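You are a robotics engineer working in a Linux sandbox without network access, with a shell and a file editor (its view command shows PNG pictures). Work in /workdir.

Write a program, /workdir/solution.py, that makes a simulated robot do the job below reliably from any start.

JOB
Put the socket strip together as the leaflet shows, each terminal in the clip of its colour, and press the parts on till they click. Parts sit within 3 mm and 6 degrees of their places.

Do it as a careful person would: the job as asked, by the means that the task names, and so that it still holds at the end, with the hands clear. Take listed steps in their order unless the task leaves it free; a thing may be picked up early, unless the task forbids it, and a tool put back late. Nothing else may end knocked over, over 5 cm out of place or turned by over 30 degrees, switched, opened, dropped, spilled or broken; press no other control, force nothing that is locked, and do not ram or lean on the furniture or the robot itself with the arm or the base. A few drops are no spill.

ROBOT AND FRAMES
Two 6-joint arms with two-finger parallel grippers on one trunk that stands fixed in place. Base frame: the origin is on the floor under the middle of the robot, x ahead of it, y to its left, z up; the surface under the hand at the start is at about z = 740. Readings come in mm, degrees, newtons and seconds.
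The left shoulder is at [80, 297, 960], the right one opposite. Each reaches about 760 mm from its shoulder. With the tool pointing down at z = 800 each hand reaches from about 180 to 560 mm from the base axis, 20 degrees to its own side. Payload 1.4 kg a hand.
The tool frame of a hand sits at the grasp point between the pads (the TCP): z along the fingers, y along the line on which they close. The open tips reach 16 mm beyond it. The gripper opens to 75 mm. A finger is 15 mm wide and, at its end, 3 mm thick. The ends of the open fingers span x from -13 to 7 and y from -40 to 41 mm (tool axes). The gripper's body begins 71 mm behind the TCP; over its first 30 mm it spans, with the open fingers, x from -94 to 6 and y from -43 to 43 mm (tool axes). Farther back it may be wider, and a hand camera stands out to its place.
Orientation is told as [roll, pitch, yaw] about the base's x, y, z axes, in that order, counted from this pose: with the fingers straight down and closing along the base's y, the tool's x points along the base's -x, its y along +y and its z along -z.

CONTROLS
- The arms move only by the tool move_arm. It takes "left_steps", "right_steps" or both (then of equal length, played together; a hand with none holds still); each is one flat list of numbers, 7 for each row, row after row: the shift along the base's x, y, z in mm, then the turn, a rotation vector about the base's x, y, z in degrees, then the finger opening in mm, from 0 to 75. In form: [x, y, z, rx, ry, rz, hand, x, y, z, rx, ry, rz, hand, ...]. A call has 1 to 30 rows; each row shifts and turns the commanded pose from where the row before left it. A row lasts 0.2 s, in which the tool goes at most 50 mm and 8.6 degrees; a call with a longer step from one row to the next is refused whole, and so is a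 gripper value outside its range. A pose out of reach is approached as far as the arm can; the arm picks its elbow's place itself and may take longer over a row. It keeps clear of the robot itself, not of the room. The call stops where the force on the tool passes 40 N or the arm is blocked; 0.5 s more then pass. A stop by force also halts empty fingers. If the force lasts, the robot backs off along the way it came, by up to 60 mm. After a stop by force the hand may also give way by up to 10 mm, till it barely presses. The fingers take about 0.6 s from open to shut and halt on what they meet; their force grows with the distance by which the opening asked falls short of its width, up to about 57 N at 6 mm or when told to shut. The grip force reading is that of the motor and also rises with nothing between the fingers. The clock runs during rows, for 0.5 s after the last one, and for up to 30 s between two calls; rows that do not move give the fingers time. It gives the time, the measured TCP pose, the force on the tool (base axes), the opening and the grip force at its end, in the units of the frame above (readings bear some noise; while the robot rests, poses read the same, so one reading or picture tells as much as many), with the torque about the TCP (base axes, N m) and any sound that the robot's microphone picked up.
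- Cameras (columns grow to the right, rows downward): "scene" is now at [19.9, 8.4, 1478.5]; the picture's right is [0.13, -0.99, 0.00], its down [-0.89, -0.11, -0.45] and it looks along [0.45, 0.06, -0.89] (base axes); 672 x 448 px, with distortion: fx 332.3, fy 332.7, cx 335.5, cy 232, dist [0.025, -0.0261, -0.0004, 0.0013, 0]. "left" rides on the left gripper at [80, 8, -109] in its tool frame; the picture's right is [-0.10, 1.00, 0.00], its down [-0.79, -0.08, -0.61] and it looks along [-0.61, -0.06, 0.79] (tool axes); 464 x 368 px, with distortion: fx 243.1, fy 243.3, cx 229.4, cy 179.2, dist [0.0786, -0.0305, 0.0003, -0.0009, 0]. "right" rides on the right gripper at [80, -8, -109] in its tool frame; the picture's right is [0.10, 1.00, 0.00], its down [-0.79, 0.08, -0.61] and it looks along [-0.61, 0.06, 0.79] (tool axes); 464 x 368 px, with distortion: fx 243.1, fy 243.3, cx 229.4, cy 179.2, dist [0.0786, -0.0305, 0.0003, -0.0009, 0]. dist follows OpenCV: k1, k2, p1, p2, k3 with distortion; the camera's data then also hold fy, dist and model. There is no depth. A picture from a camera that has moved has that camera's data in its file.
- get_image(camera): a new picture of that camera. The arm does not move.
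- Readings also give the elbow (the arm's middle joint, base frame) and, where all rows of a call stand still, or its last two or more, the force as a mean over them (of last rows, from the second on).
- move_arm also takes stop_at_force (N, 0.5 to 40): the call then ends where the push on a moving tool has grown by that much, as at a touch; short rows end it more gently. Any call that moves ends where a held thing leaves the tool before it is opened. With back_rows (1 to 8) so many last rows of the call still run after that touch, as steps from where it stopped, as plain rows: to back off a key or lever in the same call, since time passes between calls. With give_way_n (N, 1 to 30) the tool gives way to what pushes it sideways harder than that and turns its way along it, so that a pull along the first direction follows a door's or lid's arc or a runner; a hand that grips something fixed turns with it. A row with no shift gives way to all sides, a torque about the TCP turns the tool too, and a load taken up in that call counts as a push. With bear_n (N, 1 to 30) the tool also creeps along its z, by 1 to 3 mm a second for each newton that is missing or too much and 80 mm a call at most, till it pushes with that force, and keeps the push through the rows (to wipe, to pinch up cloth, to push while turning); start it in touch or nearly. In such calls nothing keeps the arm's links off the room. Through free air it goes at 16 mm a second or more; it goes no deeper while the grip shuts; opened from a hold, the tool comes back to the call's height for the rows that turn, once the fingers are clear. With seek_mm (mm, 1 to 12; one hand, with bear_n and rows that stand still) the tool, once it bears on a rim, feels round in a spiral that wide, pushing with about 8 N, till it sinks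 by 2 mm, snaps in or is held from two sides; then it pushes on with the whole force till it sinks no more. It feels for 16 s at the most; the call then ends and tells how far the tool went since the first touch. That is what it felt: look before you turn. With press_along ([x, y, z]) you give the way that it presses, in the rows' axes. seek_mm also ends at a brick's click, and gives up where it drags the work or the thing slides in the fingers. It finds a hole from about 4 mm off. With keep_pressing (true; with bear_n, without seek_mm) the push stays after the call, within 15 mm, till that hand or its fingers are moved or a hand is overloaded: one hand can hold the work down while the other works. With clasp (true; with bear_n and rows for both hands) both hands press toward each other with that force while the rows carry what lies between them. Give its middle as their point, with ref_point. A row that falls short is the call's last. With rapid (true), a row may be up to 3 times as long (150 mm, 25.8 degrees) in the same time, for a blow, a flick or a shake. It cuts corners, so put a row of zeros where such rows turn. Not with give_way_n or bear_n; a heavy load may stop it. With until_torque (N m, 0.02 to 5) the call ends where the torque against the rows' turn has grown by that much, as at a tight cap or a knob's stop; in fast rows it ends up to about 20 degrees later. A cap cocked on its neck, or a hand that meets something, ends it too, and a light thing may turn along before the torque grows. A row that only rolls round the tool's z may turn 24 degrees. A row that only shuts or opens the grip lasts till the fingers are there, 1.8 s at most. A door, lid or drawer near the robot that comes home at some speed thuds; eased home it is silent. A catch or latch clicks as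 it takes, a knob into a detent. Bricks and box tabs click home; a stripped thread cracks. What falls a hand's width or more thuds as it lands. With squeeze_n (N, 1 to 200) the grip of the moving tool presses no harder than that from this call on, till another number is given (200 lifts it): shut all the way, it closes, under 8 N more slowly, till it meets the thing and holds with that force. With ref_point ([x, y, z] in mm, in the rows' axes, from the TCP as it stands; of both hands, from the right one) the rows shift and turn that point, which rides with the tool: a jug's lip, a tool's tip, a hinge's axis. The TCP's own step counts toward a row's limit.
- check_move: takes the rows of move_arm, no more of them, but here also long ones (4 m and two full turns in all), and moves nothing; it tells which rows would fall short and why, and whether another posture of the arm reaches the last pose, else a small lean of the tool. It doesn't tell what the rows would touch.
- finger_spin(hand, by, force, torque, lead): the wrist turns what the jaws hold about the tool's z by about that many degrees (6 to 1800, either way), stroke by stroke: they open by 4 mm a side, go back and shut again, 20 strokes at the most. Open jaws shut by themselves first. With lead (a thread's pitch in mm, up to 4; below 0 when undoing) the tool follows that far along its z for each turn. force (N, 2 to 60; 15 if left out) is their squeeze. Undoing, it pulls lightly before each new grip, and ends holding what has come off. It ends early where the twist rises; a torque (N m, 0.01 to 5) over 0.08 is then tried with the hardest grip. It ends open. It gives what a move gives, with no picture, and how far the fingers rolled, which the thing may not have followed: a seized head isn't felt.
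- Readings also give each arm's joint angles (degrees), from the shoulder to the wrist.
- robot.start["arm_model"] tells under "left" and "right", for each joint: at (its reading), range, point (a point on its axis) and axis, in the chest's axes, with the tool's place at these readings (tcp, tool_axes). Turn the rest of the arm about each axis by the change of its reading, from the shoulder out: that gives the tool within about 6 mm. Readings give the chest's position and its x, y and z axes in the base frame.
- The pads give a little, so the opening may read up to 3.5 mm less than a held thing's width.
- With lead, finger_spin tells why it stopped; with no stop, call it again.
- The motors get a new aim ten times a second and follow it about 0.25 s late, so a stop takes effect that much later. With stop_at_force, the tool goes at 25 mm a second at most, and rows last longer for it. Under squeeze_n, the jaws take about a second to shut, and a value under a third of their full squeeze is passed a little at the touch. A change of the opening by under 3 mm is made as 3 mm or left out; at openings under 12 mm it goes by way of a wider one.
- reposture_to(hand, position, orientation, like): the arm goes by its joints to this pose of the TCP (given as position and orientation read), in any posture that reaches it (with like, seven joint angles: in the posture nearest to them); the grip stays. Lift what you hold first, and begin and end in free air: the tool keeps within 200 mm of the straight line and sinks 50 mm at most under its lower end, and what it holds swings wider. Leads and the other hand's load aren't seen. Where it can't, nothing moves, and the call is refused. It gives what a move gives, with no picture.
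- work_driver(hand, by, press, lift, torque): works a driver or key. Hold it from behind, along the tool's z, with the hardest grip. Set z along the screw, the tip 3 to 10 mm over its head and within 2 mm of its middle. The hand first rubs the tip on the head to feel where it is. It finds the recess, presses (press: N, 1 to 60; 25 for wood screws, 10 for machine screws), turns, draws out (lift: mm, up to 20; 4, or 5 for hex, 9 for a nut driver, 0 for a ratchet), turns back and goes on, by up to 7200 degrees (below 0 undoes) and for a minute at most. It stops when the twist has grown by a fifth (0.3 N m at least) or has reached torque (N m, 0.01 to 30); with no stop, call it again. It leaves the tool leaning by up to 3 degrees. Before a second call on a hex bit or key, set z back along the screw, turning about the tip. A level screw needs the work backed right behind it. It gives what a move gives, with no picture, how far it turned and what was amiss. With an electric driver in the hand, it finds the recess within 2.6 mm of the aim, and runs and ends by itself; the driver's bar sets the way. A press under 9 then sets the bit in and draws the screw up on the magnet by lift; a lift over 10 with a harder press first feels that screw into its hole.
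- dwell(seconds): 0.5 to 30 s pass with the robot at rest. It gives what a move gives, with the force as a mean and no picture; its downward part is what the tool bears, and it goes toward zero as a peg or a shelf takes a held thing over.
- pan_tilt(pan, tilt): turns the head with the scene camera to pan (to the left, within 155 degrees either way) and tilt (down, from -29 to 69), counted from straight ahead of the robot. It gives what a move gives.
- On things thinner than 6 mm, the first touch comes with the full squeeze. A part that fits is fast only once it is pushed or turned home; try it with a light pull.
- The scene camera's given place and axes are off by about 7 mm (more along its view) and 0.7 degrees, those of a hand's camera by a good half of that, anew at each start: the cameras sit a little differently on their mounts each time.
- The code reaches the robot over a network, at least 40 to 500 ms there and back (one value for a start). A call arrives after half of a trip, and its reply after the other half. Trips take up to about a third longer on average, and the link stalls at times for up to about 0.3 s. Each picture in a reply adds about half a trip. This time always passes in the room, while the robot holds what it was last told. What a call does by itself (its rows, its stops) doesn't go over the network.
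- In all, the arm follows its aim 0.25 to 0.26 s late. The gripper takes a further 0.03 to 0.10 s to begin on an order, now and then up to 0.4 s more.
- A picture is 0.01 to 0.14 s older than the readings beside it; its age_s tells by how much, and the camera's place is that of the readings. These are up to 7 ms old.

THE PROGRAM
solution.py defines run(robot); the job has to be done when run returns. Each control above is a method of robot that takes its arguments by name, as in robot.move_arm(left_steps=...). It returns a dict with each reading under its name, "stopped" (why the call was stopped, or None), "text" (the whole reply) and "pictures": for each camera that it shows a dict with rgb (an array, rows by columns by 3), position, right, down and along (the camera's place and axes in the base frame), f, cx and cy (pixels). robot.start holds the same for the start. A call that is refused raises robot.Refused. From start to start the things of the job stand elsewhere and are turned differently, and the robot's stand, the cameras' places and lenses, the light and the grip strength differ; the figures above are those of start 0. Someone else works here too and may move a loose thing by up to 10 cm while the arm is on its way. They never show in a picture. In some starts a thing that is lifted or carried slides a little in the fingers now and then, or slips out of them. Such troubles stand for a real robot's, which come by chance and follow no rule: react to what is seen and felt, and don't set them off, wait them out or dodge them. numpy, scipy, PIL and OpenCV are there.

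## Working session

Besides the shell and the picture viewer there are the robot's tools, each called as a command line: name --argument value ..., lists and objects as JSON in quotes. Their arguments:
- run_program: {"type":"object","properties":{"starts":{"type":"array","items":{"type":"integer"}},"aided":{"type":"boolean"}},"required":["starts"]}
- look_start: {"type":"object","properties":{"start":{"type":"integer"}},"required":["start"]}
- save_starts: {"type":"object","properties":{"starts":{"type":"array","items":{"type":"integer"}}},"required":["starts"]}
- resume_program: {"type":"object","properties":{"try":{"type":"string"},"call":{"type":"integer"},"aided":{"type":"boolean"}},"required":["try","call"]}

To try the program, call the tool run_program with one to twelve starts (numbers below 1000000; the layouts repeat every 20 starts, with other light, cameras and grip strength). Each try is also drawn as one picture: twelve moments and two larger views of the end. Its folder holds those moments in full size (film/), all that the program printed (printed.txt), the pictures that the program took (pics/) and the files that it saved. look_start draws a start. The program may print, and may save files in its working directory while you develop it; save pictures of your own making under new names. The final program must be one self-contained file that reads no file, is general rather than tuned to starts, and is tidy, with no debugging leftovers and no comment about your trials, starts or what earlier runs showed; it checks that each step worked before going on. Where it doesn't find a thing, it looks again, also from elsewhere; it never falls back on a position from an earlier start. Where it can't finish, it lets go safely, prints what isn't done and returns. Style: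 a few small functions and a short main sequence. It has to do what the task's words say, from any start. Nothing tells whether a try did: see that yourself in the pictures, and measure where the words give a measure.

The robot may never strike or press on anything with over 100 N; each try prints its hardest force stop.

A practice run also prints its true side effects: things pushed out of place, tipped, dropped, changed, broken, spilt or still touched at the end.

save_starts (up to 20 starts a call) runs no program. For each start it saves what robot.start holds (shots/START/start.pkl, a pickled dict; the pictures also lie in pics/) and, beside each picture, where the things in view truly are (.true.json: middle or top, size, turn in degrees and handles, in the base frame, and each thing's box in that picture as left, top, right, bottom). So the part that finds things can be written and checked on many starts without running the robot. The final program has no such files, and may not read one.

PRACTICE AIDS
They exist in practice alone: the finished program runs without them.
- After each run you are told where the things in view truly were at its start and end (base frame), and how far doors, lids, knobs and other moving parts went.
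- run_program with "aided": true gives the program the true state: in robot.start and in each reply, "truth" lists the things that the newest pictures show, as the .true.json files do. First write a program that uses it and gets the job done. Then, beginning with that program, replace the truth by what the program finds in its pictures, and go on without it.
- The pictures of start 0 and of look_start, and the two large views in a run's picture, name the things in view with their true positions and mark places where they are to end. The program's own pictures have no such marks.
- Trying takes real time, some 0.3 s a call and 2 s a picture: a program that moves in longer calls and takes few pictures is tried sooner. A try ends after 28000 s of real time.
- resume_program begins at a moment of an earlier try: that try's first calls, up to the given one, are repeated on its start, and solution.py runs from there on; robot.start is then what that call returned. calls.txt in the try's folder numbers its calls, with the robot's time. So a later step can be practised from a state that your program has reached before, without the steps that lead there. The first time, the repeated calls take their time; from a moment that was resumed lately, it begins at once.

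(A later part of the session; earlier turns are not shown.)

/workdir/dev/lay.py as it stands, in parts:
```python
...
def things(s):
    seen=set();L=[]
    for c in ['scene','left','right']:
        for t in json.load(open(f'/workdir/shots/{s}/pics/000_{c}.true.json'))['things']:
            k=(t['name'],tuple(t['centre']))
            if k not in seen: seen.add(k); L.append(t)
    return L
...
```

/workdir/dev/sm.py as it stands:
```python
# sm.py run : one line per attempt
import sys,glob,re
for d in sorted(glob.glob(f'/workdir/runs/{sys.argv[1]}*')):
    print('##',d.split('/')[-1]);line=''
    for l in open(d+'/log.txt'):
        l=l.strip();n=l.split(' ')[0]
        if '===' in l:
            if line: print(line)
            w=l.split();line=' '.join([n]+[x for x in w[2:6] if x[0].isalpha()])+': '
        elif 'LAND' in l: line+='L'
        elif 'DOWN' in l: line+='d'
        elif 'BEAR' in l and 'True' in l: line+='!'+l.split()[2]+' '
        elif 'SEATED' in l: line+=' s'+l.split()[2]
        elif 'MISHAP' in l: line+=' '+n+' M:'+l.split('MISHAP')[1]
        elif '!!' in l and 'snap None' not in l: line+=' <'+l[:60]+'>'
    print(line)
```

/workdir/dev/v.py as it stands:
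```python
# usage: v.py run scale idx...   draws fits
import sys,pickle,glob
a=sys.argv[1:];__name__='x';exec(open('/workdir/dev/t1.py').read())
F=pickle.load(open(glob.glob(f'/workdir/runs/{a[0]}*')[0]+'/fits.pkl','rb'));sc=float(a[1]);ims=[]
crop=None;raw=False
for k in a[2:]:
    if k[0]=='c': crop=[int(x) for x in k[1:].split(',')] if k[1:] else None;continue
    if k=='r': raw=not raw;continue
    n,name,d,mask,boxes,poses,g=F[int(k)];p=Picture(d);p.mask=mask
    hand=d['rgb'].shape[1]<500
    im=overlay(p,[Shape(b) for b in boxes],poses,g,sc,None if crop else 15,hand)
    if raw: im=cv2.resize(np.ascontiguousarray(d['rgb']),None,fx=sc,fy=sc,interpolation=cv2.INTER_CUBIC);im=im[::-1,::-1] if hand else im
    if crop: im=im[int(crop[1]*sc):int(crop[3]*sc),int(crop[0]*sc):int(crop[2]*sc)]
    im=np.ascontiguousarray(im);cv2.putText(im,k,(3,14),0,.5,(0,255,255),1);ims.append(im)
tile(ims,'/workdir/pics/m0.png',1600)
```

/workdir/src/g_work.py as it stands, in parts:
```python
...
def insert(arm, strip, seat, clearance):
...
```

View /workdir/start0/pics/000_scene.png

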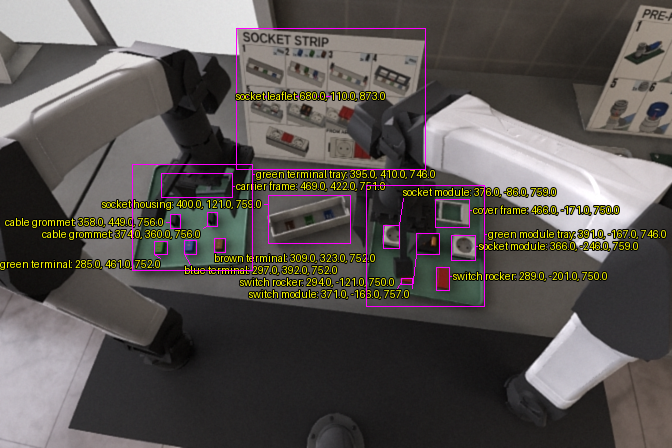

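```bash
cd /workdir && cat dev/t1.py; cat dev/x6.py; grep -n "=== fit socket" -A8 runs/018_start5/log.txt | cut -c1-170; python dev/sm.py 018; cat dev/refit.py dev/lay.py dev/lib.py
```

```text
import pickle,time,sys
for f in 'a_geometry b_shapes c_vision'.split(): exec(open(f'/workdir/src/{f}.py').read())
np.set_printoptions(linewidth=200,suppress=True,precision=2)
def toolpose(r,h): return pose_from_angles(r[h+'_position'],r[h+'_orientation'])
def overlay(p,shapes,poses,ground,scale=3,pad=12,rot=True):
    idx,n,ch,w=shape_edges(p,shapes,poses,ground);uv=p.project(np.vstack([apply(T,s.points) for s,T in zip(shapes,poses)]))[idx]
    im=cv2.resize(np.ascontiguousarray(p.data['rgb']),None,fx=scale,fy=scale,interpolation=cv2.INTER_CUBIC)
    for (u,v),c in zip(uv,ch): cv2.circle(im,(int(round((u+.5)*scale-.5)),int(round((v+.5)*scale-.5))),1,(255,255,0) if c.any() else (255,0,255),-1)
    if len(uv) and pad is not None:
        a=np.maximum((uv.min(0)-pad)*scale,0).astype(int);b=((uv.max(0)+pad)*scale).astype(int);im=im[a[1]:b[1],a[0]:b[0]]
    return im[::-1,::-1] if rot else im
def tile(ims,out,W=1800):
    rows=[[]];x=0
    for im in ims:
        if x+im.shape[1]>W and rows[-1]: rows.append([]);x=0
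        rows[-1].append(im);x+=im.shape[1]
    H=sum(max(i.shape[0] for i in r) for r in rows);W=max(sum(i.shape[1] for i in r) for r in rows);o=np.zeros((H,W,3),np.uint8);y=0
    for r in rows:
        x=0
        for im in r: o[y:y+im.shape[0],x:x+im.shape[1]]=im;x+=im.shape[1]
        y+=max(i.shape[0] for i in r)
    cv2.imwrite(out,o[...,::-1])
if __name__=='__main__':
    from lay import things
    TH={t['name']+str(i):t for i,t in enumerate(things(0))}
    S={'housing':HOUSING,'grommet':GROMMET,'brown':TERMINALS[BROWN],'blue t':TERMINALS[BLUE],'green terminal':TERMINALS[GREEN],'carrier':CARRIER,'socket module':SOCKET,'switch module':SWITCH,'rocker':ROCKER,'cover':COVER}
    ims=[]
    for run in('004_start0','003_start0'):
      for i,(name,c,_,d,r) in enumerate(pickle.load(open(f'/workdir/runs/{run}/log.pkl','rb'))):
        if c=='scene' or (run[:3]=='003' and c=='left'): continue
        p=Picture(d);Tt=toolpose(r,c);M0=inv(Tt)@p.pose;M,sc=fit_mount(p,M0,r[c+'_gripper_width']);mask_gripper(p,M,r[c+'_gripper_width'])
        print(run,i,'mount',M[:3,3],round(sc,2))
        for k,t in TH.items():
            sh=[s for n,s in S.items() if n in k and 'tray' not in k]
            if not sh: continue
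            Tw=flat(*t['centre'][:2],t['foot_top_z'][0],t['yaw']);Tc=inv(Tt@M)@Tw
            if p.shows(p.project(apply(Tc,sh[0].points))).mean()<.7 or norm(Tc[:3,3])>260: continue
            g=TABLE if sh[0] is HOUSING else TRAY
            f=lambda x:[inv(Tt@pose(np.r_[0,0,0,x[3:]])@M)@Tw@flat(*x[:3])]
            t0=time.time();x,cov,fo,ex=fit_shapes(p,sh,f,np.diag([8,8,6,2.5,2.5,3.])**2,g)
            print('   ',k,x,'score',fo/ex,ex.round(),round(time.time()-t0,2));ims.append(overlay(p,sh,f(x),g,2))
    tile(ims,'/workdir/pics/m0.png')
def creep(arm, path, gains, rest):
    out = []
    arm.follow(path[:2])
    for a, b in zip(path[1:], path[2:]):
        error = step(arm.pose(), a)
        out.append(step(path[-1], arm.pose()))
        slopes = arm.forward(arm.links + arm.bias)[1]
        arm.send([arm.aim + np.linalg.solve(slopes, step(a, b) + gains * error)], rest)
    out.append(step(path[-1], arm.pose()))
    return np.array(out)
def run(robot):
    arms = [Arm(robot, s) for s in ('left', 'right')]
    R = []
    for arm, other, s in ((arms[0], arms[1], 1), (arms[1], arms[0], -1)):
        other.park()
        for trial in range(5):
            for v in range(4):
                goal = hand_pose(flat(330 + 8 * trial, (-50, 0, 50, -20, 20)[trial], 815, -90 * s), 15)
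                arm.go(hand_pose(flat(350, 150 * s, 860, -80 * s), 15))
                arm.go(raised(goal, 45))
                arm.go(raised(goal, 14), 8)
                if v == 0:
                    arm.follow([raised(goal, z) for z in (10, 6, 3, 0)]); o = step(goal, arm.pose())[None]
                else:
                    g = [None, np.full(6, 0.35), np.array([.7, .7, .3, .3, .3, .3]), np.array([.5, .5, .2, .2, .2, .2])][v]
                    o = creep(arm, [raised(goal, z) for z in (12, 10, 8, 6, 4, 2, 0)], g, 1)
                h = np.radians(arm.heading(goal[:3, 3])); M = np.array([[np.cos(h), np.sin(h)], [-np.sin(h), np.cos(h)]])
                o[:, :2] = o[:, :2] @ M.T
                log(arm.side, trial, 'v', v, 'rad', o[:, 0], 'tan', o[:, 1], 'z', o[:, 2])
run = harness(run)
279:[327] === fit socket right 3.00 [  0. -15.  15.] [  0.   -15.    90.38]
280-[331]    sight 0.76 [-1.87 -3.64  0.    0.    0.    0.  ]
281-[331]    fit 110 socket [ 0.01 -0.28 -0.19  0.12 -0.06  0.09 -3.75  0.76 -0.35] score [0.93] [99.]
282-[333]    fit 111 socket [-0.15 -0.04 -0.02  0.02 -0.02  0.03  0.11 -0.89  0.02] score [0.86] [105.]
283-[335]    fit 112 socket [-0.05 -0.02 -0.   -0.01 -0.05  0.04  0.01 -0.25 -0.21] score [0.83] [107.]
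284-[335] grasp err [-0.03 -0.04  0.42 -0.12 -0.25  0.09]
285-[336] closed 47.20 48.0
286-[339]    fit 113 housing [ 0.09  0.23  0.52 -0.18 -0.06 -0.04  3.5   1.17 -0.74 -0.22  0.08  0.06  0.02  0.1  -0.01] score [0.87 0.91] [107.  51.]
287-[341]    fit 114 housing [-0.04  0.13  0.03 -0.23 -0.02 -0.01  0.32 -0.31  0.15 -0.    0.02  0.01  0.03  0.01 -0.03] score [0.81 0.93] [98. 52.]
--
343:[421] === fit socket right 3.00 [  0. -15.  15.] [  0. -15.  90.]
344-[423]    sight 0.78 [ 0.55 -3.34  0.    0.    0.    0.  ]
345-[423]    fit 138 socket [ 0.   -0.22 -0.28  0.19 -0.03 -0.02 -4.3   0.33 -0.35] score [0.82] [100.]
346-[425]    fit 139 socket [-0.11 -0.01 -0.15  0.12 -0.01 -0.01  0.64 -0.4  -0.03] score [0.82] [105.]
347-[427]    fit 140 socket [-0.05 -0.01 -0.08  0.14  0.01 -0.01  0.17 -0.24  0.01] score [0.83] [107.]
348-[427] grasp err [-0.45  0.06 -1.42 -0.27  0.01  0.07]
349-[429]    fit 141 socket [-0.01  0.05 -0.06  0.11  0.   -0.    0.1  -0.05  0.04] score [0.83] [107.]
350-[429] grasp err [ 0.97  0.44  0.46 -0.16  0.04  0.08]
351-[430] closed 47.20 48.0
--
366:[447] === fit socket right 3.00 [  0. -15.  15.] [  0.   -15.    89.42]
367-[449]    sight 0.71 [-8.27 -7.97  0.    0.    0.    0.  ]
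368-[449]    fit 147 socket [-0.15 -0.45 -0.58  0.21 -0.03 -0.01 -8.08  2.35 -0.81] score [0.95] [100.]
369-[451]    fit 148 socket [ 0.1  -0.16 -0.03  0.1  -0.07  0.01  0.01  0.26 -0.04] score [0.82] [105.]
370-[453]    fit 149 socket [-0.06 -0.05  0.    0.03 -0.07  0.02 -0.14 -0.05  0.11] score [0.83] [107.]
371-[453] grasp err [-0.21 -0.14  0.84 -0.38 -0.11  0.1 ]
372-[454] closed 47.20 48.0
373-[457]    fit 150 housing [ 0.15  0.47  0.24  0.25  0.21  0.08  1.73  0.48 -0.26 -0.05  0.09 -0.01  0.03  0.17 -0.02] score [0.95 0.83] [158.  43.]
374-[459]    fit 151 housing [-0.05  0.08 -0.   -0.13  0.04 -0.02  0.49 -0.68 -0.11  0.01  0.03 -0.03  0.06  0.01 -0.08] score [0.94 0.88] [163.  38.]
## 018_start14
[4] fit brown terminal left: Ld!15  s0.85
[36] fit green terminal left: LLd!15  s0.81
[70] fit blue terminal left: Ld!15  s0.85
[96] fit grommet left: LLLLLLLd s0.75
[160] fit grommet left: LLLLLLLd s0.90
[220] fit carrier left: Ld!20  s0.74
[249] fit socket right: LLd!20  s0.95
[290] fit socket right: Ld!15  s0.95
[316] fit switch right: LdLLdLLdLLLLdLLLd [438] M: switch it does not go in
[448] fit switch right: LLLLLLLdLLLLL [542] M: switch it does not go in
[552] fit switch right: LLLLLLLd!15  s0.83
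[616] fit rocker right: Ld <[642] !! snap stopped in row 2 (right hand): the force on th> s0.74
[647] fit rocker right: LLLLLLLLLLLL [733] M: rocker it does not go in
[743] fit rocker right: LLd <[774] !! None stopped in row 5 (right hand): the arm was blo>Ld [794] M: rocker the housing is not where it was
[805] fit rocker right:  [807] M: rocker the rocker is not where it was
[810] fit rocker right:  [812] M: rocker the rocker is not where it was
[815] fit rocker right:  [817] M: rocker the rocker is not where it was
[820] fit rocker right:  [822] M: rocker the rocker is not where it was
## 018_start5
[4] move housing right: 
[29] fit brown terminal left: LLd!15  s0.85
[71] fit green terminal left: LLLLLLd!15  s0.81
[129] fit blue terminal left: LLLLLLLLLLLd!15  s0.85
[217] fit grommet left: LLLd s0.74
[253] fit grommet left:  [255] M: grommet the grommet is not where it was
[259] fit grommet left: Ld s0.92
[287] fit carrier left: LLLd!25  s0.76
[327] fit socket right: LLLLLLLLLLLL [411] M: socket it does not go in
[421] fit socket right: Ld!15  s0.96
[447] fit socket right: Ld!15  s0.96
[471] fit switch right: LLLLLLLLd!15  s0.84
[537] fit rocker right: LdLdLdLLLLLLLLL [647] M: rocker it does not go in
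[657] fit rocker right: LdLd!15  s0.79
[697] fit rocker right: LLLLLLLLLLLLd!15  s0.62
[789] fit cover right: LLLLLLLLLLLL [873] M: cover it does not go in
[883] fit cover right: LLLLLLLLLLLL [967] M: cover it does not go in
[977] fit cover right: LLLLLLLLLLLL [1059] M: cover it does not go in
[1069] fit cover right: LLLLLL [1124] M: cover the housing is not where it was
[1134] fit cover right: LLLLLLL [1195] M: cover the housing is not where it was
[1205] fit cover right: LLLLd!25  s0.97
# refit.py run scale [crop] idx[:SHAPE[,SHAPE]] ... : refits stored pictures with the present code from disturbed poses
import sys,pickle,glob
a=sys.argv[1:];__name__='x';exec(open('/workdir/dev/t1.py').read())
def load(run): return pickle.load(open(glob.glob(f'/workdir/runs/{run}_*')[0]+'/fits.pkl','rb'))
def draw(p,shapes,poses,g,sc,crop):
    pts=lambda x:np.vstack([apply(T,s.points) for s,T in zip(shapes,poses)])
    idx,n,ch,w=shape_edges(p,shapes,poses,g);uv=p.project(pts(0))[idx];off,cl=find_edges(p,uv,n,ch,1.5)
    im=cv2.resize(np.ascontiguousarray((255*(np.clip(p.data['rgb']/np.percentile(p.data['rgb'],99),0,1))**.7).astype(np.uint8)),None,fx=sc,fy=sc,interpolation=cv2.INTER_CUBIC)
    for (u,v),c,o,k in zip(uv,ch,off,cl):
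        ok=k>.2 and abs(o)<.8
        cv2.circle(im,(int(round((u+.5)*sc-.5)),int(round((v+.5)*sc-.5))),1,((0,255,0) if ok else (255,0,0)) if c.any() else ((0,200,255) if ok else (0,0,255)),-1)
    im=im[::-1,::-1] if p.rgb.shape[1]<500 else im
    return np.ascontiguousarray(im[int(crop[1]*sc):int(crop[3]*sc),int(crop[0]*sc):int(crop[2]*sc)])
if a:
  F=load(a[0]);sc=float(a[1]);crop=[130,100,350,340];ims=[];rng=np.random.default_rng(1)
  for k in a[2:]:
    if k[0]=='c': crop=[int(x) for x in k[1:].split(',')];continue
    if k[0]=='R': F=load(k[1:]);continue
    k,_,names=k.partition(':');n,name,d,mask,boxes,poses,g=F[int(k)];p=Picture(d);p.mask=mask
    shapes=[Shape(b) for b in boxes]
    for i,s in enumerate(names.split(',')):
        if s: shapes[i]=eval(s)
    res=[]
    for t in range(5):
        x0=rng.normal(size=6)*[3,3,.7,.2,.2,1.2]*(t>0)
        f=lambda x:[poses[0]@pose(x0+x)]+poses[1:]
        x,cov,fo,ex=fit_shapes(p,shapes,f,np.diag([5,5,1,.3,.3,2.])**2,g);res.append(x0+x)
        if t==0: P=f(x);s0=(fo/(ex+3),ex.round(),np.sqrt(np.diag(cov)))
    print(k,name,'score',*s0,'mean',np.mean(res,0),'sd',np.std(res,0))
    im=draw(p,shapes,P,g,sc,crop);cv2.putText(im,k,(3,14),0,.5,(0,255,255),1);ims.append(im)
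  tile(ims,'/workdir/pics/m0.png',1500)
import json,numpy as np,pickle
def things(s):
    seen=set();L=[]
    for c in ['scene','left','right']:
        for t in json.load(open(f'/workdir/shots/{s}/pics/000_{c}.true.json'))['things']:
            k=(t['name'],tuple(t['centre']))
            if k not in seen: seen.add(k); L.append(t)
    return L
if __name__=='__main__':
  for s in range(20):
    L=things(s); st=pickle.load(open(f'/workdir/shots/{s}/start.pkl','rb'))
    d=lambda t,y: int(np.hypot(t['centre'][0]-60,t['centre'][1]-y))
    g=lambda n:[t for t in L if n in t['name'] and 'tray' not in t['name']]
    h=g('housing')[0]
    tr=[t for t in L if 'tray' in t['name'] and 'green' in t['name']]
    print(s,'H',[int(x) for x in h['centre'][:2]],int(h['yaw']),'L/R',d(h,300),d(h,-300),'| car',[(d(t,300),int(t['yaw']),t['tilt']) for t in g('carrier')],'grom',[(d(t,300),int(t['yaw'])) for t in g('grommet')],'term',[int(t['yaw']) for t in g('terminal')],'| mod',[(d(t,-300),int(t['yaw'])) for t in g('module')],'rock',[int(t['yaw']) for t in g('rocker')],'cov',[(d(t,-300),int(t['yaw']),t['tilt']) for t in g('cover')], st['left_position'],st['right_position'],st['head pan, tilt'])
import pickle,time,sys,glob
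for f in sorted(glob.glob('/workdir/src/[a-y]*.py')): exec(open(f).read())
np.set_printoptions(linewidth=200,suppress=True,precision=2,formatter={'float':lambda x:'%5.2f'%x})
def log(*a): pass
def debug(*a): pass
def lagged(*a): pass
_s=open('/workdir/dev/t1.py').read();exec(_s[_s.index('def overlay'):_s.index("if __name__")])
sys.path.insert(0,'/workdir/dev');from lay import things
def start(s): return pickle.load(open(f'/workdir/shots/{s}/start.pkl','rb'))
def paint(v): return np.vstack([PALETTE,[(255,0,255)]]).astype(np.uint8)[v.kinds][::-1,::-1]
```

```bash
cd /workdir && python dev/v.py 018_start5 2.5 c130,100,350,320 r 110 111 138 147 && cp pics/m0.png pics/m1.png; ls runs/018_start5; ls runs/018_start5/film; python - <<'E'
import sys;sys.path.insert(0,'dev')
from lay import things
for s in range(20):
    L=things(s)
    print(s,[(t['name'][:8],int(t['yaw'])) for t in L if ('module' in t['name'] or 'cover' in t['name'] or 'rocker' in t['name'])])
E
```

```text
calls.pkl
calls.txt
ck_0_0.pkl
ck_0_29.pkl
ck_10_697.pkl
ck_11_789.pkl
ck_12_1249.pkl
ck_1_71.pkl
ck_2_129.pkl
ck_3_217.pkl
ck_4_253.pkl
ck_5_287.pkl
ck_6_327.pkl
ck_7_447.pkl
ck_8_471.pkl
ck_9_537.pkl
film
film.png
fits.pkl
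lags.pkl
log.txt
pics
printed.txt
solution.py
00_0s.png
01_67s.png
02_155s.png
03_255s.png
04_494s.png
05_722s.png
06_971s.png
07_1194s.png
08_1568s.png
09_1795s.png
10_2224s.png
11_2355s.png
0 [('socket m', -93), ('socket m', -93), ('switch m', -93), ('switch r', -93), ('switch r', -93), ('cover fr', -93), ('green mo', -93)]
1 [('socket m', -84), ('socket m', -84), ('switch m', -84), ('switch r', -84), ('switch r', -84), ('cover fr', -84), ('green mo', -84)]
2 [('socket m', -93), ('socket m', -93), ('switch m', -93), ('switch r', -93), ('switch r', -93), ('cover fr', 92), ('green mo', -93)]
3 [('socket m', -99), ('socket m', -99), ('switch m', -99), ('switch r', -99), ('switch r', -99), ('cover fr', -99), ('green mo', -99)]
4 [('socket m', -90), ('socket m', -90), ('switch m', -90), ('switch r', -90), ('switch r', -90), ('cover fr', -90), ('green mo', -90)]
5 [('socket m', -76), ('socket m', -76), ('switch m', -76), ('switch r', -76), ('switch r', -76), ('cover fr', -76), ('green mo', -76)]
6 [('socket m', -84), ('socket m', -84), ('switch m', -84), ('switch r', -84), ('switch r', -84), ('cover fr', -84), ('green mo', -84)]
7 [('socket m', -83), ('socket m', -83), ('switch m', -83), ('switch r', -83), ('switch r', -83), ('cover fr', -83), ('green mo', -83)]
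8 [('socket m', -88), ('socket m', -88), ('switch m', -88), ('switch r', -88), ('switch r', -88), ('cover fr', -88), ('green mo', -88)]
9 [('socket m', -92), ('socket m', -92), ('switch m', -92), ('switch r', -92), ('switch r', -92), ('cover fr', -92), ('green mo', -92)]
10 [('socket m', -93), ('socket m', -93), ('switch m', -93), ('switch r', -93), ('switch r', -93), ('cover fr', -93), ('green mo', -93)]
11 [('socket m', -89), ('socket m', -89), ('switch m', -89), ('switch r', -89), ('switch r', -89), ('cover fr', -88)]
12 [('socket m', -100), ('socket m', -100), ('switch m', -100), ('switch r', -100), ('switch r', -100), ('cover fr', -100), ('green mo', -100)]
13 [('socket m', -89), ('socket m', -89), ('switch m', -89), ('switch r', -89), ('switch r', -89), ('cover fr', -89), ('green mo', -89)]
14 [('socket m', -92), ('socket m', -92), ('switch m', -92), ('switch r', -92), ('switch r', -92), ('cover fr', -92), ('green mo', -92)]
15 [('socket m', -87), ('socket m', -87), ('switch m', -87), ('switch r', -87), ('switch r', -87), ('cover fr', -87), ('green mo', -87)]
16 [('socket m', -93), ('socket m', -93), ('switch m', -93), ('switch r', -93), ('switch r', -93), ('cover fr', -93), ('green mo', -93)]
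17 [('socket m', -95), ('socket m', -95), ('switch m', -95), ('switch r', -95), ('switch r', -95), ('cover fr', -95), ('green mo', -95)]
18 [('socket m', -89), ('socket m', -89), ('switch m', -89), ('switch r', -89), ('switch r', -89), ('cover fr', -89), ('green mo', -89)]
19 [('socket m', -96), ('socket m', -96), ('switch m', -96), ('switch r', -96), ('switch r', -96), ('cover fr', -96), ('green mo', -96)]
```

View /workdir/pics/m1.png

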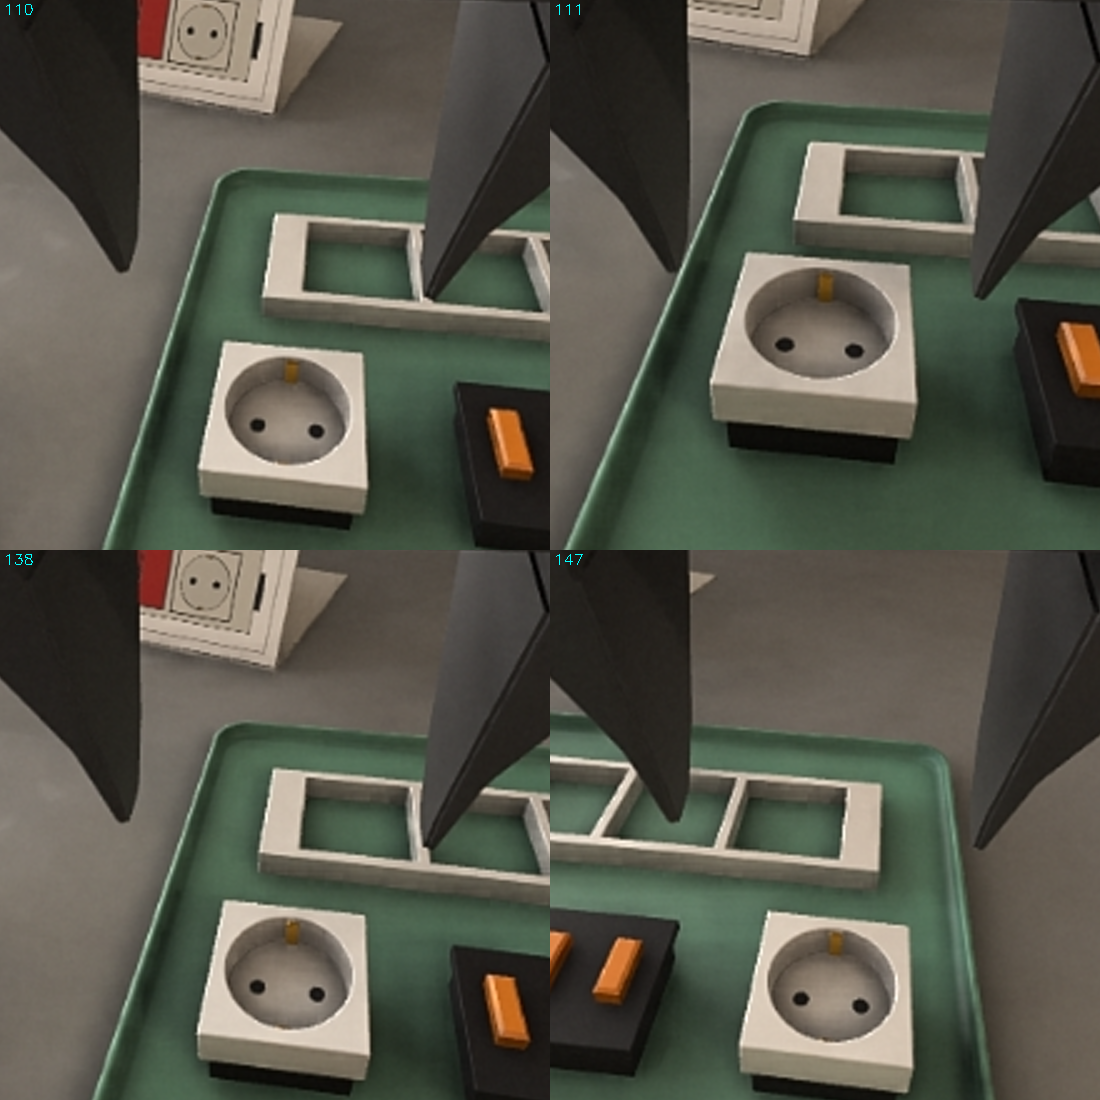

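```bash
cd /workdir && grep -l seek_mm runs/*/solution.py; grep -h "seek" runs/*/calls.txt | cut -c1-250 | head -20; grep -h -i "seek" runs/*/printed.txt | cut -c1-300 | head -20; python dev/ld.py 018_start5 29 470 | cut -c1-170
```

```text
runs/008_start0/solution.py
[29] === fit brown terminal left 3.00 [  0. -15. -75.] [  0. -15. -90.]
56 (0, 0)     near [  0.2   0.8  -0.6] est [ -0.9  -0.8   4.4   0.3] F 6.7 T[ -2.0   0.0   5.0] yaw 0 tilt 1 | 19 0.73 0.58
62 (0, 0)     near [ -0.7  -0.1   0.5] est [  0.5   0.2   0.7   0.1] F 3.1 T[ -1.0   1.0   1.0] yaw -1 tilt 0 | 21 0.77 0.75
67 HOME                                est [  0.6   0.0  -0.4   0.3]       T[  0.0   1.0   0.0] yaw 0 tilt 0 | 22 0.76 0.67
[71] === fit green terminal left 3.00 [  0. -15. -90.] [  0.   -15.   -89.57]
90 (0, 0)     near [  1.2   0.7  -0.6] est [  0.3   2.5   5.2   0.3] F 5.5 T[ -0.1   3.0   5.0] yaw 0 tilt 1 | 31 0.86 0.62
96 (0, 0)     near [  1.5  -2.0   2.0] est [  1.4   1.0   4.5   0.1] F 3.6 T[  1.0   1.0   4.0] yaw 0 tilt 1 | 33 0.86 0.50
102 (0, 0)     near [ -0.6  -0.1  -0.4] est [  0.9   1.1   4.4  -0.0] F 2.9 T[ -0.0   1.0   4.0] yaw 0 tilt 2 | 35 0.83 0.33
108 (1, 0)     near [  0.8   0.7   0.8] est [ -0.5   1.1   4.5  -0.0] F 3.7 T[ -1.0   1.0   4.0] yaw 0 tilt 1 | 37 0.84 0.33
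114 (-1, 0)    near [ -1.1  -1.5   0.2] est [  1.6   2.8   5.2   0.1] F 5.7 T[  1.0   2.0   5.0] yaw 0 tilt 1 | 39 0.85 0.81
120 (0, 0.8)   near [  1.8  -2.0   2.2] est [  0.4   0.1   1.3   0.1] F 3.9 T[  0.0   0.0   1.0] yaw 0 tilt 1 | 41 0.80 0.58
125 HOME                                est [  0.2   0.2   0.0   0.1]       T[  0.0   0.0   0.0] yaw 0 tilt 1 | 42 0.80 0.75
[129] === fit blue terminal left 3.00 [  0. -15. -90.] [  0.  -15.  -89.2]
148 (0, 0)     near [  1.4   0.4   1.4] est [  0.3   0.6   5.1  -0.0] F 5.9 T[  1.0   0.9   4.0] yaw 1 tilt 1 | 51 0.83 0.50
154 (0, 0)     near [ -0.3  -0.2  -1.5] est [  1.8   1.6   5.4  -0.1] F 3.7 T[  2.0   1.9   5.0] yaw 1 tilt 1 | 53 0.87 0.64
160 (0, 0)     near [ -0.9   0.4   2.5] est [  2.5   1.3   5.5  -0.0] F 6.1 T[  2.0   1.0   5.0] yaw 0 tilt 1 | 55 0.79 0.58
166 (1, 0)     near [ -0.7  -0.2  -0.9] est [  1.2   1.6   5.3  -0.0] F 4.4 T[  1.0   1.0   5.0] yaw 0 tilt 0 | 57 0.81 0.36
172 (-1, 0)    near [ -4.2   2.4  -2.3] est [  1.7   2.2   5.4   0.1] F 3.9 T[  2.0   2.0   5.0] yaw 0 tilt 1 | 59 0.86 0.67
178 (0, 0.8)   near [  0.2  -1.7   3.1] est [  1.8   2.1   5.3   0.4] F 5.2 T[  1.0   2.0   5.0] yaw 0 tilt 1 | 61 0.83 0.60
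184 (0, -0.8)  near [  1.3  -0.3   1.2] est [  2.7   0.5   5.5  -0.1] F 6.6 T[  2.0  -0.0   5.0] yaw -1 tilt 1 | 63 0.82 0.58
190 (0, 0)     near [ -1.1   0.2  -2.0] est [  2.8   2.2   4.5   0.3] F 4.0 T[  1.0   2.0   5.0] yaw 0 tilt 1 | 65 0.84 0.60
196 (2, 0)     near [  1.0   0.4   1.2] est [ -0.9   3.0   4.4   0.2] F 3.1 T[ -2.0   3.0   5.0] yaw 0 tilt 0 | 67 0.83 0.60
202 (-2, 0)    near [ -1.9   2.8   0.2] est [  2.7   0.1   4.2   0.1] F 4.6 T[  1.0  -0.0   5.0] yaw 0 tilt 1 | 69 0.81 0.67
208 (1, 1)     near [  1.7  -1.0  -0.1] est [  0.6  -0.2   1.3  -0.1] F 2.0 T[  0.0  -0.0   2.0] yaw 0 tilt 1 | 71 0.81 0.75
213 HOME                                est [  0.9  -0.0  -0.3  -0.1]       T[  0.0  -0.0   0.0] yaw 0 tilt 1 | 72 0.81 0.75
[217] === fit grommet left 3.00 [ -0. -15.  -0.] [  0.   -15.     1.21]
232 (0, 0)     near [  0.5   2.9  -0.2] est [ -0.7   0.7  22.8  -0.1] F 6.8 T[ -0.5   3.0  22.0] yaw 0 tilt 0 | 79 0.87 0.74
238 (0, 0)     near [ -0.1  -0.1  -2.2] est [ -0.6   0.4  21.7  -0.1] F 5.1 T[ -0.5   2.0  21.0] yaw -1 tilt 0 | 81 0.88 0.88
244 (0, 0)     near [  0.1   1.2  -0.1] est [  0.2  -0.4  17.1   0.1] F 2.0 T[  0.5   1.0  16.0] yaw -1 tilt 0 | 83 0.87 0.84
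249 HOME                                est [ -0.0  -0.9   0.6   0.1]       T[  1.5   1.0   0.0] yaw -1 tilt 0 | 84 0.83 0.87
[253] === fit grommet left 3.29 [ -0. -15.  -0.] [ -0.  -15.    1.2]
[259] === fit grommet left 3.60 [ -0. -15.  -0.] [ -0. -15.  -0.]
278 (0, 0)     near [  2.1  -0.1   0.3] est [ -0.1   0.5  18.7   0.0] F 1.9 T[  0.5  -1.0  19.0] yaw 0 tilt 1 | 94 0.80 0.91
283 HOME                                est [  0.1  -0.5   0.3  -0.4]       T[  0.5   0.0   0.0] yaw 0 tilt 0 | 95 0.75 0.83
[287] === fit carrier left 3.31 [  0. -15. -90.] [  0.   -15.   -87.76]
304 (0, 0)     near [ -1.6   3.0  -4.0] est [  0.3   2.6   4.8   0.3] F 1.7 T[  0.0   2.0   5.0] yaw 0 tilt 1 | 103 0.67 0.52
310 (0, 0)     near [  0.6   0.8  -0.9] est [  1.9   1.5   4.2   0.1] F 2.6 T[  2.0   1.0   5.0] yaw 0 tilt 1 | 105 0.76 0.55
316 (0, 0)     near [  1.2  -2.2   1.4] est [  2.6  -0.1   3.4  -0.1] F 1.5 T[  2.0  -1.0   4.0] yaw 0 tilt 1 | 107 0.75 0.56
323 HOME                                est [  0.8  -0.0  -1.1  -0.1]       T[  0.0   0.0   0.0] yaw 0 tilt 0 | 108 0.70 0.53
[327] === fit socket right 3.00 [  0. -15.  15.] [  0.   -15.    90.38]
344 (0, 0)     near [  0.1  -0.1   1.6] est [ -0.8   0.9  15.6  -0.3] F 0.9 T[  0.0   1.0  15.0] yaw -1 tilt 1 | 115 0.85 0.95
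350 (0, 0)     near [ -3.1  -3.8  -2.4] est [ -5.9   4.2  17.3  -0.0] F 1.8 T[ -5.0   5.0  17.0] yaw -1 tilt 2 | 117 0.83 0.92
356 (0, 0)     near [  1.8   3.1   3.6] est [ -0.9   0.3  14.6  -0.3] F 5.6 T[ -1.0   1.0  15.0] yaw -1 tilt 0 | 119 0.84 0.93
362 (1, 0)     near [ -0.4   1.9   2.5] est [ -0.5   1.6  16.7  -0.2] F 6.4 T[ -1.0   2.0  16.0] yaw -1 tilt 0 | 121 0.80 0.74
368 (-1, 0)    near [ -1.2   0.4   0.4] est [ -2.3   2.4  17.2  -0.5] F 4.2 T[ -3.0   3.0  16.0] yaw -1 tilt 1 | 123 0.82 0.79
374 (0, 0.8)   near [ -1.3  -0.9  -1.9] est [ -2.9   2.7  17.1  -0.3] F 5.4 T[ -4.0   3.0  16.0] yaw -1 tilt 1 | 125 0.90 0.81
380 (0, -0.8)  near [  0.8   0.0  -2.2] est [ -0.6   0.5  16.3  -0.6] F 3.4 T[ -2.0   1.0  15.0] yaw -1 tilt 0 | 127 0.81 0.82
386 (0, 0)     near [ -1.7  -1.1  -2.6] est [ -4.2   3.9  16.8  -0.1] F 2.7 T[ -4.0   4.0  16.0] yaw -1 tilt 1 | 129 0.84 0.89
392 (2, 0)     near [  2.2   3.5   3.8] est [  0.3   1.4  15.9  -0.2] F 3.4 T[  1.0   2.0  15.0] yaw -1 tilt 0 | 131 0.84 0.87
398 (-2, 0)    near [ -1.3  -1.8  -0.0] est [ -4.4   1.4  16.6  -0.3] F 4.7 T[ -4.0   1.0  16.0] yaw 0 tilt 0 | 133 0.85 0.91
404 (1, 1)     near [  1.9   2.0   2.0] est [ -0.5   2.1  16.4  -0.5] F 4.1 T[ -0.0   2.1  16.0] yaw 0 tilt 0 | 135 0.80 0.91
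410 (-1, -1)   near [ -0.1   0.3  -1.0] est [ -5.0   1.4  16.6  -0.3] F 5.4 T[ -5.0   1.0  16.0] yaw 0 tilt 0 | 137 0.83 0.91
[421] === fit socket right 3.00 [  0. -15.  15.] [  0. -15.  90.]
438 (0, 0)     near [  1.2  -0.8   2.4] est [ -0.5   0.0  10.2  -0.1] F 2.0 T[  0.0  -0.9   4.0] yaw 0 tilt 2 | 144 0.88 0.38
443 HOME                                est [ -4.5   0.4   5.9  -0.1]       T[ -0.0   0.1   0.0] yaw 0 tilt 0 | 145 0.71 0.40
[447] === fit socket right 3.00 [  0. -15.  15.] [  0.   -15.    89.42]
462 (0, 0)     near [  1.8  -1.1   0.9] est [ -0.3   0.0  10.9  -0.1] F 1.7 T[ -0.0   0.9  11.0] yaw 0 tilt 1 | 152 0.91 0.95
467 HOME                                est [ -0.6  -0.3  -0.4  -0.2]       T[ -0.0   0.1   0.0] yaw 0 tilt 0 | 153 0.87 0.93
```

```bash
cd /workdir && grep -n "seek_mm" -B25 -A15 runs/008_start0/solution.py | tail -70 | cut -c1-200; cat runs/008_start0/printed.txt | cut -c1-400 | tail -40
```

```text
544-def checkpoint(name, state):
545-    with open(f'ck_{name}_{REC[0].n}.pkl', 'wb') as f: _P(f).dump(state)
546-    log('checkpoint', name)
547-def restore(blob):
548-    import io, base64, zlib
549-    return _U(io.BytesIO(zlib.decompress(base64.b64decode(blob)))).load()
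550-def show(a, tag=''):
551-    r = a.reply
552-    log(tag, 'pose', a.pose()[:3, 3], angles_of(a.pose()), 'lag', a.aim - a.motors, 'F', r[a.side + '_wrist_force'], 'w', a.width(), r['stopped'] or '', [l for l in r['text'].split('\n') if 'sound
553-def harness(main):
554-    def run(robot):
555-        REC[0] = Rec(robot); LOG.clear(); FITS.clear()
556-        try: main(REC[0])
557-        except Exception: traceback.print_exc(file=sys.stdout)
558-        open('log.txt', 'w').write('\n'.join(LOG) + '\n')
559-        pickle.dump(FITS, open('fits.pkl', 'wb')); pickle.dump(REC[0].log, open('calls.pkl', 'wb'))
560-    return run
561-def truth(robot, name):
562-    return [flat(*t['centre'][:2], t['foot_top_z'][0], t['yaw']) for t in robot.start['truth'] if name in t['name'] and 'tray' not in t['name']]
563-BLOB = b'eJztW3l8E9W+LzQtUGkFiuyUEZDlPhqapNmgOCMoqYSt0FaR5rZJM+2kpkmYTLoh3oK3tEhYCnleQdQiwpOHbBeuFhUnbG7IlSe7CBTZL0t9sohXoffMnHPSrKXwPvjeH2/+yMyc81u+v99ZcvL7flIp+fcFiijxGuJub3JZrJzF5vS42xXSnJHjWM9
564-def main(robot):
565-    L, R, H, T = restore(BLOB)
566-    seat = lambda: H.pose @ flat(-50, 0, 3.3) @ inv(L.in_hand)
567-    L.go(flat(1.5, 0) @ raised(seat(), 3), 3); show(L); log('err', step(L.pose(), seat()))
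568-    look(L, H, 2, 1); log('err', step(L.pose(), seat()))
569:    L.send([], rest=3, bear_n=25, seek_mm=6, press_along=[0, 0, -1]); show(L, 'seek'); log(L.reply['text']); log(list(L.reply))
570-    look(L, H, 4, 2); log('err', step(L.pose(), seat()))
571-    L.grip(36); L.held = None; show(L)
572-    L.go(raised(L.pose(), 80), 10); show(L); look(L, H, 2, 1)
573-run = harness(main)
```

```bash
cd /workdir && cat runs/008_start0/log.txt | cut -c1-700; cat runs/008_start0/calls.txt | tail -8 | cut -c1-300
```

```text
[1]  pose [376.88 166.21 770.68] [  0.58 -11.08 -65.38] lag [-0.21  1.25 -1.22  0.01 -0.64 -0.21] F [-3.0, 0.3, 1.7] w 26.90  
[1] err [-3.95  0.04 -4.77  0.31  0.54 -0.05]
[2]    fit 0 housing [-0.   -0.12 -0.07  0.06  0.01  0.01 -0.06 -0.11  0.04  0.05 -0.02 -0.08  0.   -0.21 -0.  ] score [0.85 0.59] [115.  14.]
[2] err [-4.7   0.22 -5.75  0.55  0.75 -0.02]
[3] seek pose [377.56 166.72 770.34] [  4.1  -14.64 -65.79] lag [-0.54  4.19 -7.05  7.74 -1.14 -0.62] F [2.6, -0.5, 9.3] w 26.90  
[3] time: 71.1
left_position: [380.3, 161.6, 773.2]
left_orientation: [4.4, -16.7, -63.2]
left_wrist_force: [2.6, -0.5, 9.3]
left_mean force: [-1.52, 0.72, 9.72]
left_wrist_torque: [-0.05, 0.15, 0.07]
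left_gripper_width: 26.9
left_finger_force: 56.9
left_joint angles: [24.5, 26.8, 0.0, 122.4, 14.9, 83.2, -37.1]
left_elbow: [187.1, 242.0, 1196.1]
right_position: [281.9, -382.1, 956.7]
right_orientation: [0.2, -9.9, -0.4]
right_wrist_force: [-0.9, 0.2, 1.0]
right_mean force: [-0.87, 0.54, -0.07]
right_wrist_torque: [0.0, 0.02, -0.05]
right_gripper_width: 74.9
right_finger_force: 0.0
right_joint angles: [-19.3, -7.1, 0.0, 115.6, 62.2, 86.6, -18.7]
right_elbow: [48.0, -296.1, 1221.9]
left joints allow a turn about the tool's z of: [80.0, -160.0]
the left tool went since the first touch: [-0.4, -0.1, 0.3]
chest position: [-0.2, -0.1, 959.9]
chest axes: [[1.0, 0.0, 0.0001], [0.0, 1.0, 0.0], [-0.0001, 0.0, 1.0]]
head pan, tilt: [7.3, 63.3]
[3] ['stopped', 'text', 'time', 'left_position', 'left_orientation', 'left_wrist_force', 'left_mean force', 'left_wrist_torque', 'left_gripper_width', 'left_finger_force', 'left_joint angles', 'left_elbow', 'right_position', 'right_orientation', 'right_wrist_force', 'right_mean force', 'right_wrist_torque', 'right_gripper_width', 'right_finger_force', 'right_joint angles', 'right_elbow', "left joints allow a turn about the tool's z of", 'the left tool went since the first touch', 'chest position', 'chest axes', 'head pan, tilt', 'pictures']
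[4]    fit 1 housing [ 0.02 -0.09 -0.02  0.08  0.11 -0.11 -0.07  1.34 -0.12  0.02 -0.03 -0.06  0.02 -0.22 -0.01] score [0.76 0.65] [118.  14.]
[4] err [-3.67 -0.04 -5.13  2.43  5.38 -0.39]
[5]  pose [371.09 169.96 766.42] [  3.45 -13.71 -65.73] lag [-0.55  3.91 -7.9   7.61 -0.99 -0.52] F [-0.5, -1.4, 5.7] w 35.80  
[6]  pose [343.96 181.45 832.61] [  3.2  -13.79 -65.75] lag [ -0.53   3.17 -10.1    5.61  -0.69  -0.49] F [0.1, 0.7, -2.3] w 35.80  
[7]    fit 2 housing [  0.05   0.6   -0.4   -0.     0.15  -0.23 -10.09  -8.51   2.15] score [0.82] [186.]
33 50.8 s get_image
34 52.5 s move_arm
35 52.5 s get_image
36 71.1 s move_arm
37 71.2 s get_image
38 73.8 s move_arm
39 76.8 s move_arm
40 76.9 s get_image
```

```bash
cd /workdir && grep -h "BEAR" runs/018_start5/log.txt runs/018_start14/log.txt | awk '$3>=20' | cut -c1-130 | head -70; cat dev/calls.py
```

```text
[320] BEAR 20 [ 0.75 -3.34 -4.12 -0.63  0.02 -0.15] [0.7, -1.2, 20.2] False
[321] BEAR 25 [-0.71 -4.65 -6.76 -0.93  0.35 -0.15] [-0.1, 0.2, 24.7] True
[560] BEAR 20 [ 1.91 -2.76 -0.58 -0.41  0.17 -0.1 ] [0.4, 0.2, 22.5] False
[561] BEAR 25 [ 3.06 -3.84 -2.04 -0.63 -0.06 -0.1 ] [0.5, 0.0, 26.5] False
[562] BEAR 29 [ 4.98 -5.62 -6.9  -0.98 -0.43 -0.14] [0.7, 0.5, 29.2] False
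[574] BEAR 20 [ 2.82 -3.52 -1.82 -0.16 -0.07 -0.01] [0.7, 1.0, 23.3] False
[575] BEAR 25 [ 3.47 -4.21 -2.99 -0.16 -0.07  0.  ] [0.7, 1.4, 27.7] False
[576] BEAR 29 [ 4.84 -6.   -7.13 -0.52 -0.37  0.04] [2.6, 0.9, 29.3] False
[588] BEAR 20 [ 0.22 -1.2   0.07 -0.71  0.2  -0.18] [-1.3, 0.0, 22.1] False
[589] BEAR 25 [ 2.45 -3.84 -3.33 -1.19 -0.3  -0.13] [-2.1, -2.0, 25.6] False
[590] BEAR 29 [ 3.24 -4.88 -6.31 -1.49 -0.63 -0.09] [0.4, 0.5, 28.5] False
[678] BEAR 20 [ 0.71 -0.56 -0.18 -0.57 -0.22 -0.18] [-1.7, -0.2, 24.1] False
[679] BEAR 25 [ 3.7  -3.69 -5.49 -1.28 -0.86 -0.16] [-1.6, -0.2, 27.0] False
[680] BEAR 29 [ 3.74 -3.72 -6.74 -1.36 -0.96 -0.17] [-1.1, -1.0, 30.5] False
[1242] BEAR 20 [ 1.26 -1.88 -2.3  -0.74 -0.09 -0.28] [-1.4, -0.5, 20.6] False
[1243] BEAR 25 [ 3.38 -4.01 -5.14 -1.13 -0.47 -0.28] [-1.8, -0.3, 25.5] True
[243] BEAR 20 [-1.47 -1.07 -1.89 -0.25  0.56 -0.12] [-3.6, 2.2, 21.8] True
[284] BEAR 20 [ 2.34 -2.69 -5.23 -0.37 -0.29 -0.08] [1.7, 1.7, 20.6] True
[335] BEAR 20 [ 2.34 -3.08 -5.09 -0.52 -0.23  0.24] [0.7, 1.4, 22.2] False
[336] BEAR 25 [ 3.35 -3.87 -7.67 -0.73 -0.5   0.24] [0.0, -0.1, 26.6] False
[337] BEAR 29 [  4.65  -4.87 -11.06  -1.    -0.84   0.23] [0.5, 1.7, 30.2] False
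[355] BEAR 20 [ 1.74 -2.5  -3.96 -0.38 -0.11  0.03] [-0.6, 1.3, 21.8] False
[356] BEAR 25 [ 3.39 -3.77 -6.22 -0.63 -0.44  0.05] [-0.8, -0.1, 26.6] False
[357] BEAR 29 [  5.11  -5.11 -10.4   -1.01  -0.93   0.05] [-0.1, 1.5, 30.1] False
[375] BEAR 20 [ 1.08 -1.59 -3.91 -0.15 -0.36  0.08] [-1.4, -0.8, 22.2] False
[376] BEAR 25 [ 3.4  -3.35 -8.17 -0.57 -0.92  0.13] [-1.6, -0.7, 26.2] False
[377] BEAR 29 [  4.57  -4.25 -11.16  -0.82  -1.24   0.13] [1.1, 0.8, 30.1] False
[407] BEAR 20 [ 2.39 -0.94 -1.6  -0.35 -0.02  0.09] [-0.5, -0.8, 21.6] False
[408] BEAR 25 [ 5.32 -3.24 -5.67 -0.9  -0.73  0.09] [-2.4, -1.3, 25.7] False
[409] BEAR 29 [ 6.58 -4.22 -8.95 -1.18 -1.08  0.09] [-0.7, -0.1, 30.9] False
[433] BEAR 20 [ 1.21 -0.99 -2.79 -0.36 -0.23 -0.38] [-1.2, -1.9, 23.2] False
[434] BEAR 25 [ 3.26 -2.59 -5.58 -0.66 -0.63 -0.38] [-0.7, 0.2, 26.2] False
[435] BEAR 29 [ 4.46 -3.53 -9.73 -0.98 -1.04 -0.38] [-0.5, 1.1, 29.8] False
[507] BEAR 20 [ 2.3  -1.41 -1.26 -0.48 -0.42  0.04] [-1.7, -0.6, 22.2] False
[508] BEAR 25 [ 4.63 -2.55 -4.2  -0.68 -0.91  0.01] [-0.2, 1.3, 26.9] False
[509] BEAR 29 [ 6.28 -3.53 -8.64 -0.98 -1.42 -0.  ] [-0.9, 0.6, 30.1] False
[639] BEAR 20 [ 0.18 -0.13 -1.03 -0.27 -0.31  0.36] [-0.1, -0.7, 20.7] False
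[640] BEAR 25 [ 2.77 -2.15 -4.19 -0.66 -0.81  0.4 ] [0.0, -1.5, 26.2] False
[641] BEAR 29 [ 3.29 -4.84 -8.84 -1.47 -0.96  0.53] [0.7, -0.3, 28.2] False
[772] BEAR 20 [ 0.74  1.32  0.13 -0.29 -0.44 -0.36] [-0.3, -1.3, 23.1] False
[773] BEAR 25 [ 3.24 -0.99 -5.16 -1.18 -1.43 -0.35] [0.0, -0.4, 26.8] False
[774] BEAR 29 [-0.91  2.19  3.49 -0.69 -0.74 -0.34] [-1.3, -0.3, 5.5] False
[786] BEAR 20 [ 0.79  0.48  0.09 -0.54 -0.63  0.06] [-0.7, -1.3, 22.6] False
[787] BEAR 25 [ 3.04 -1.35 -4.12 -1.3  -1.56  0.09] [0.5, -1.0, 27.5] False
[788] BEAR 29 [ 3.94 -2.35 -6.87 -1.91 -2.2   0.1 ] [-1.8, -2.4, 30.5] False
import pickle,sys,glob
C=pickle.load(open(glob.glob(f'/workdir/runs/{sys.argv[1]}*')[0]+'/calls.pkl','rb'))
for n,name,kw,o in C:
    ex=[l for l in o['text'].split('\n') if not l.startswith(('time','left_','right_','chest','head','left joints','right joints')) and name!='get_image']
    if ex or o.get('stopped'): print(n,name,o.get('stopped'),ex,[k for k in o if 'ound' in k])
```

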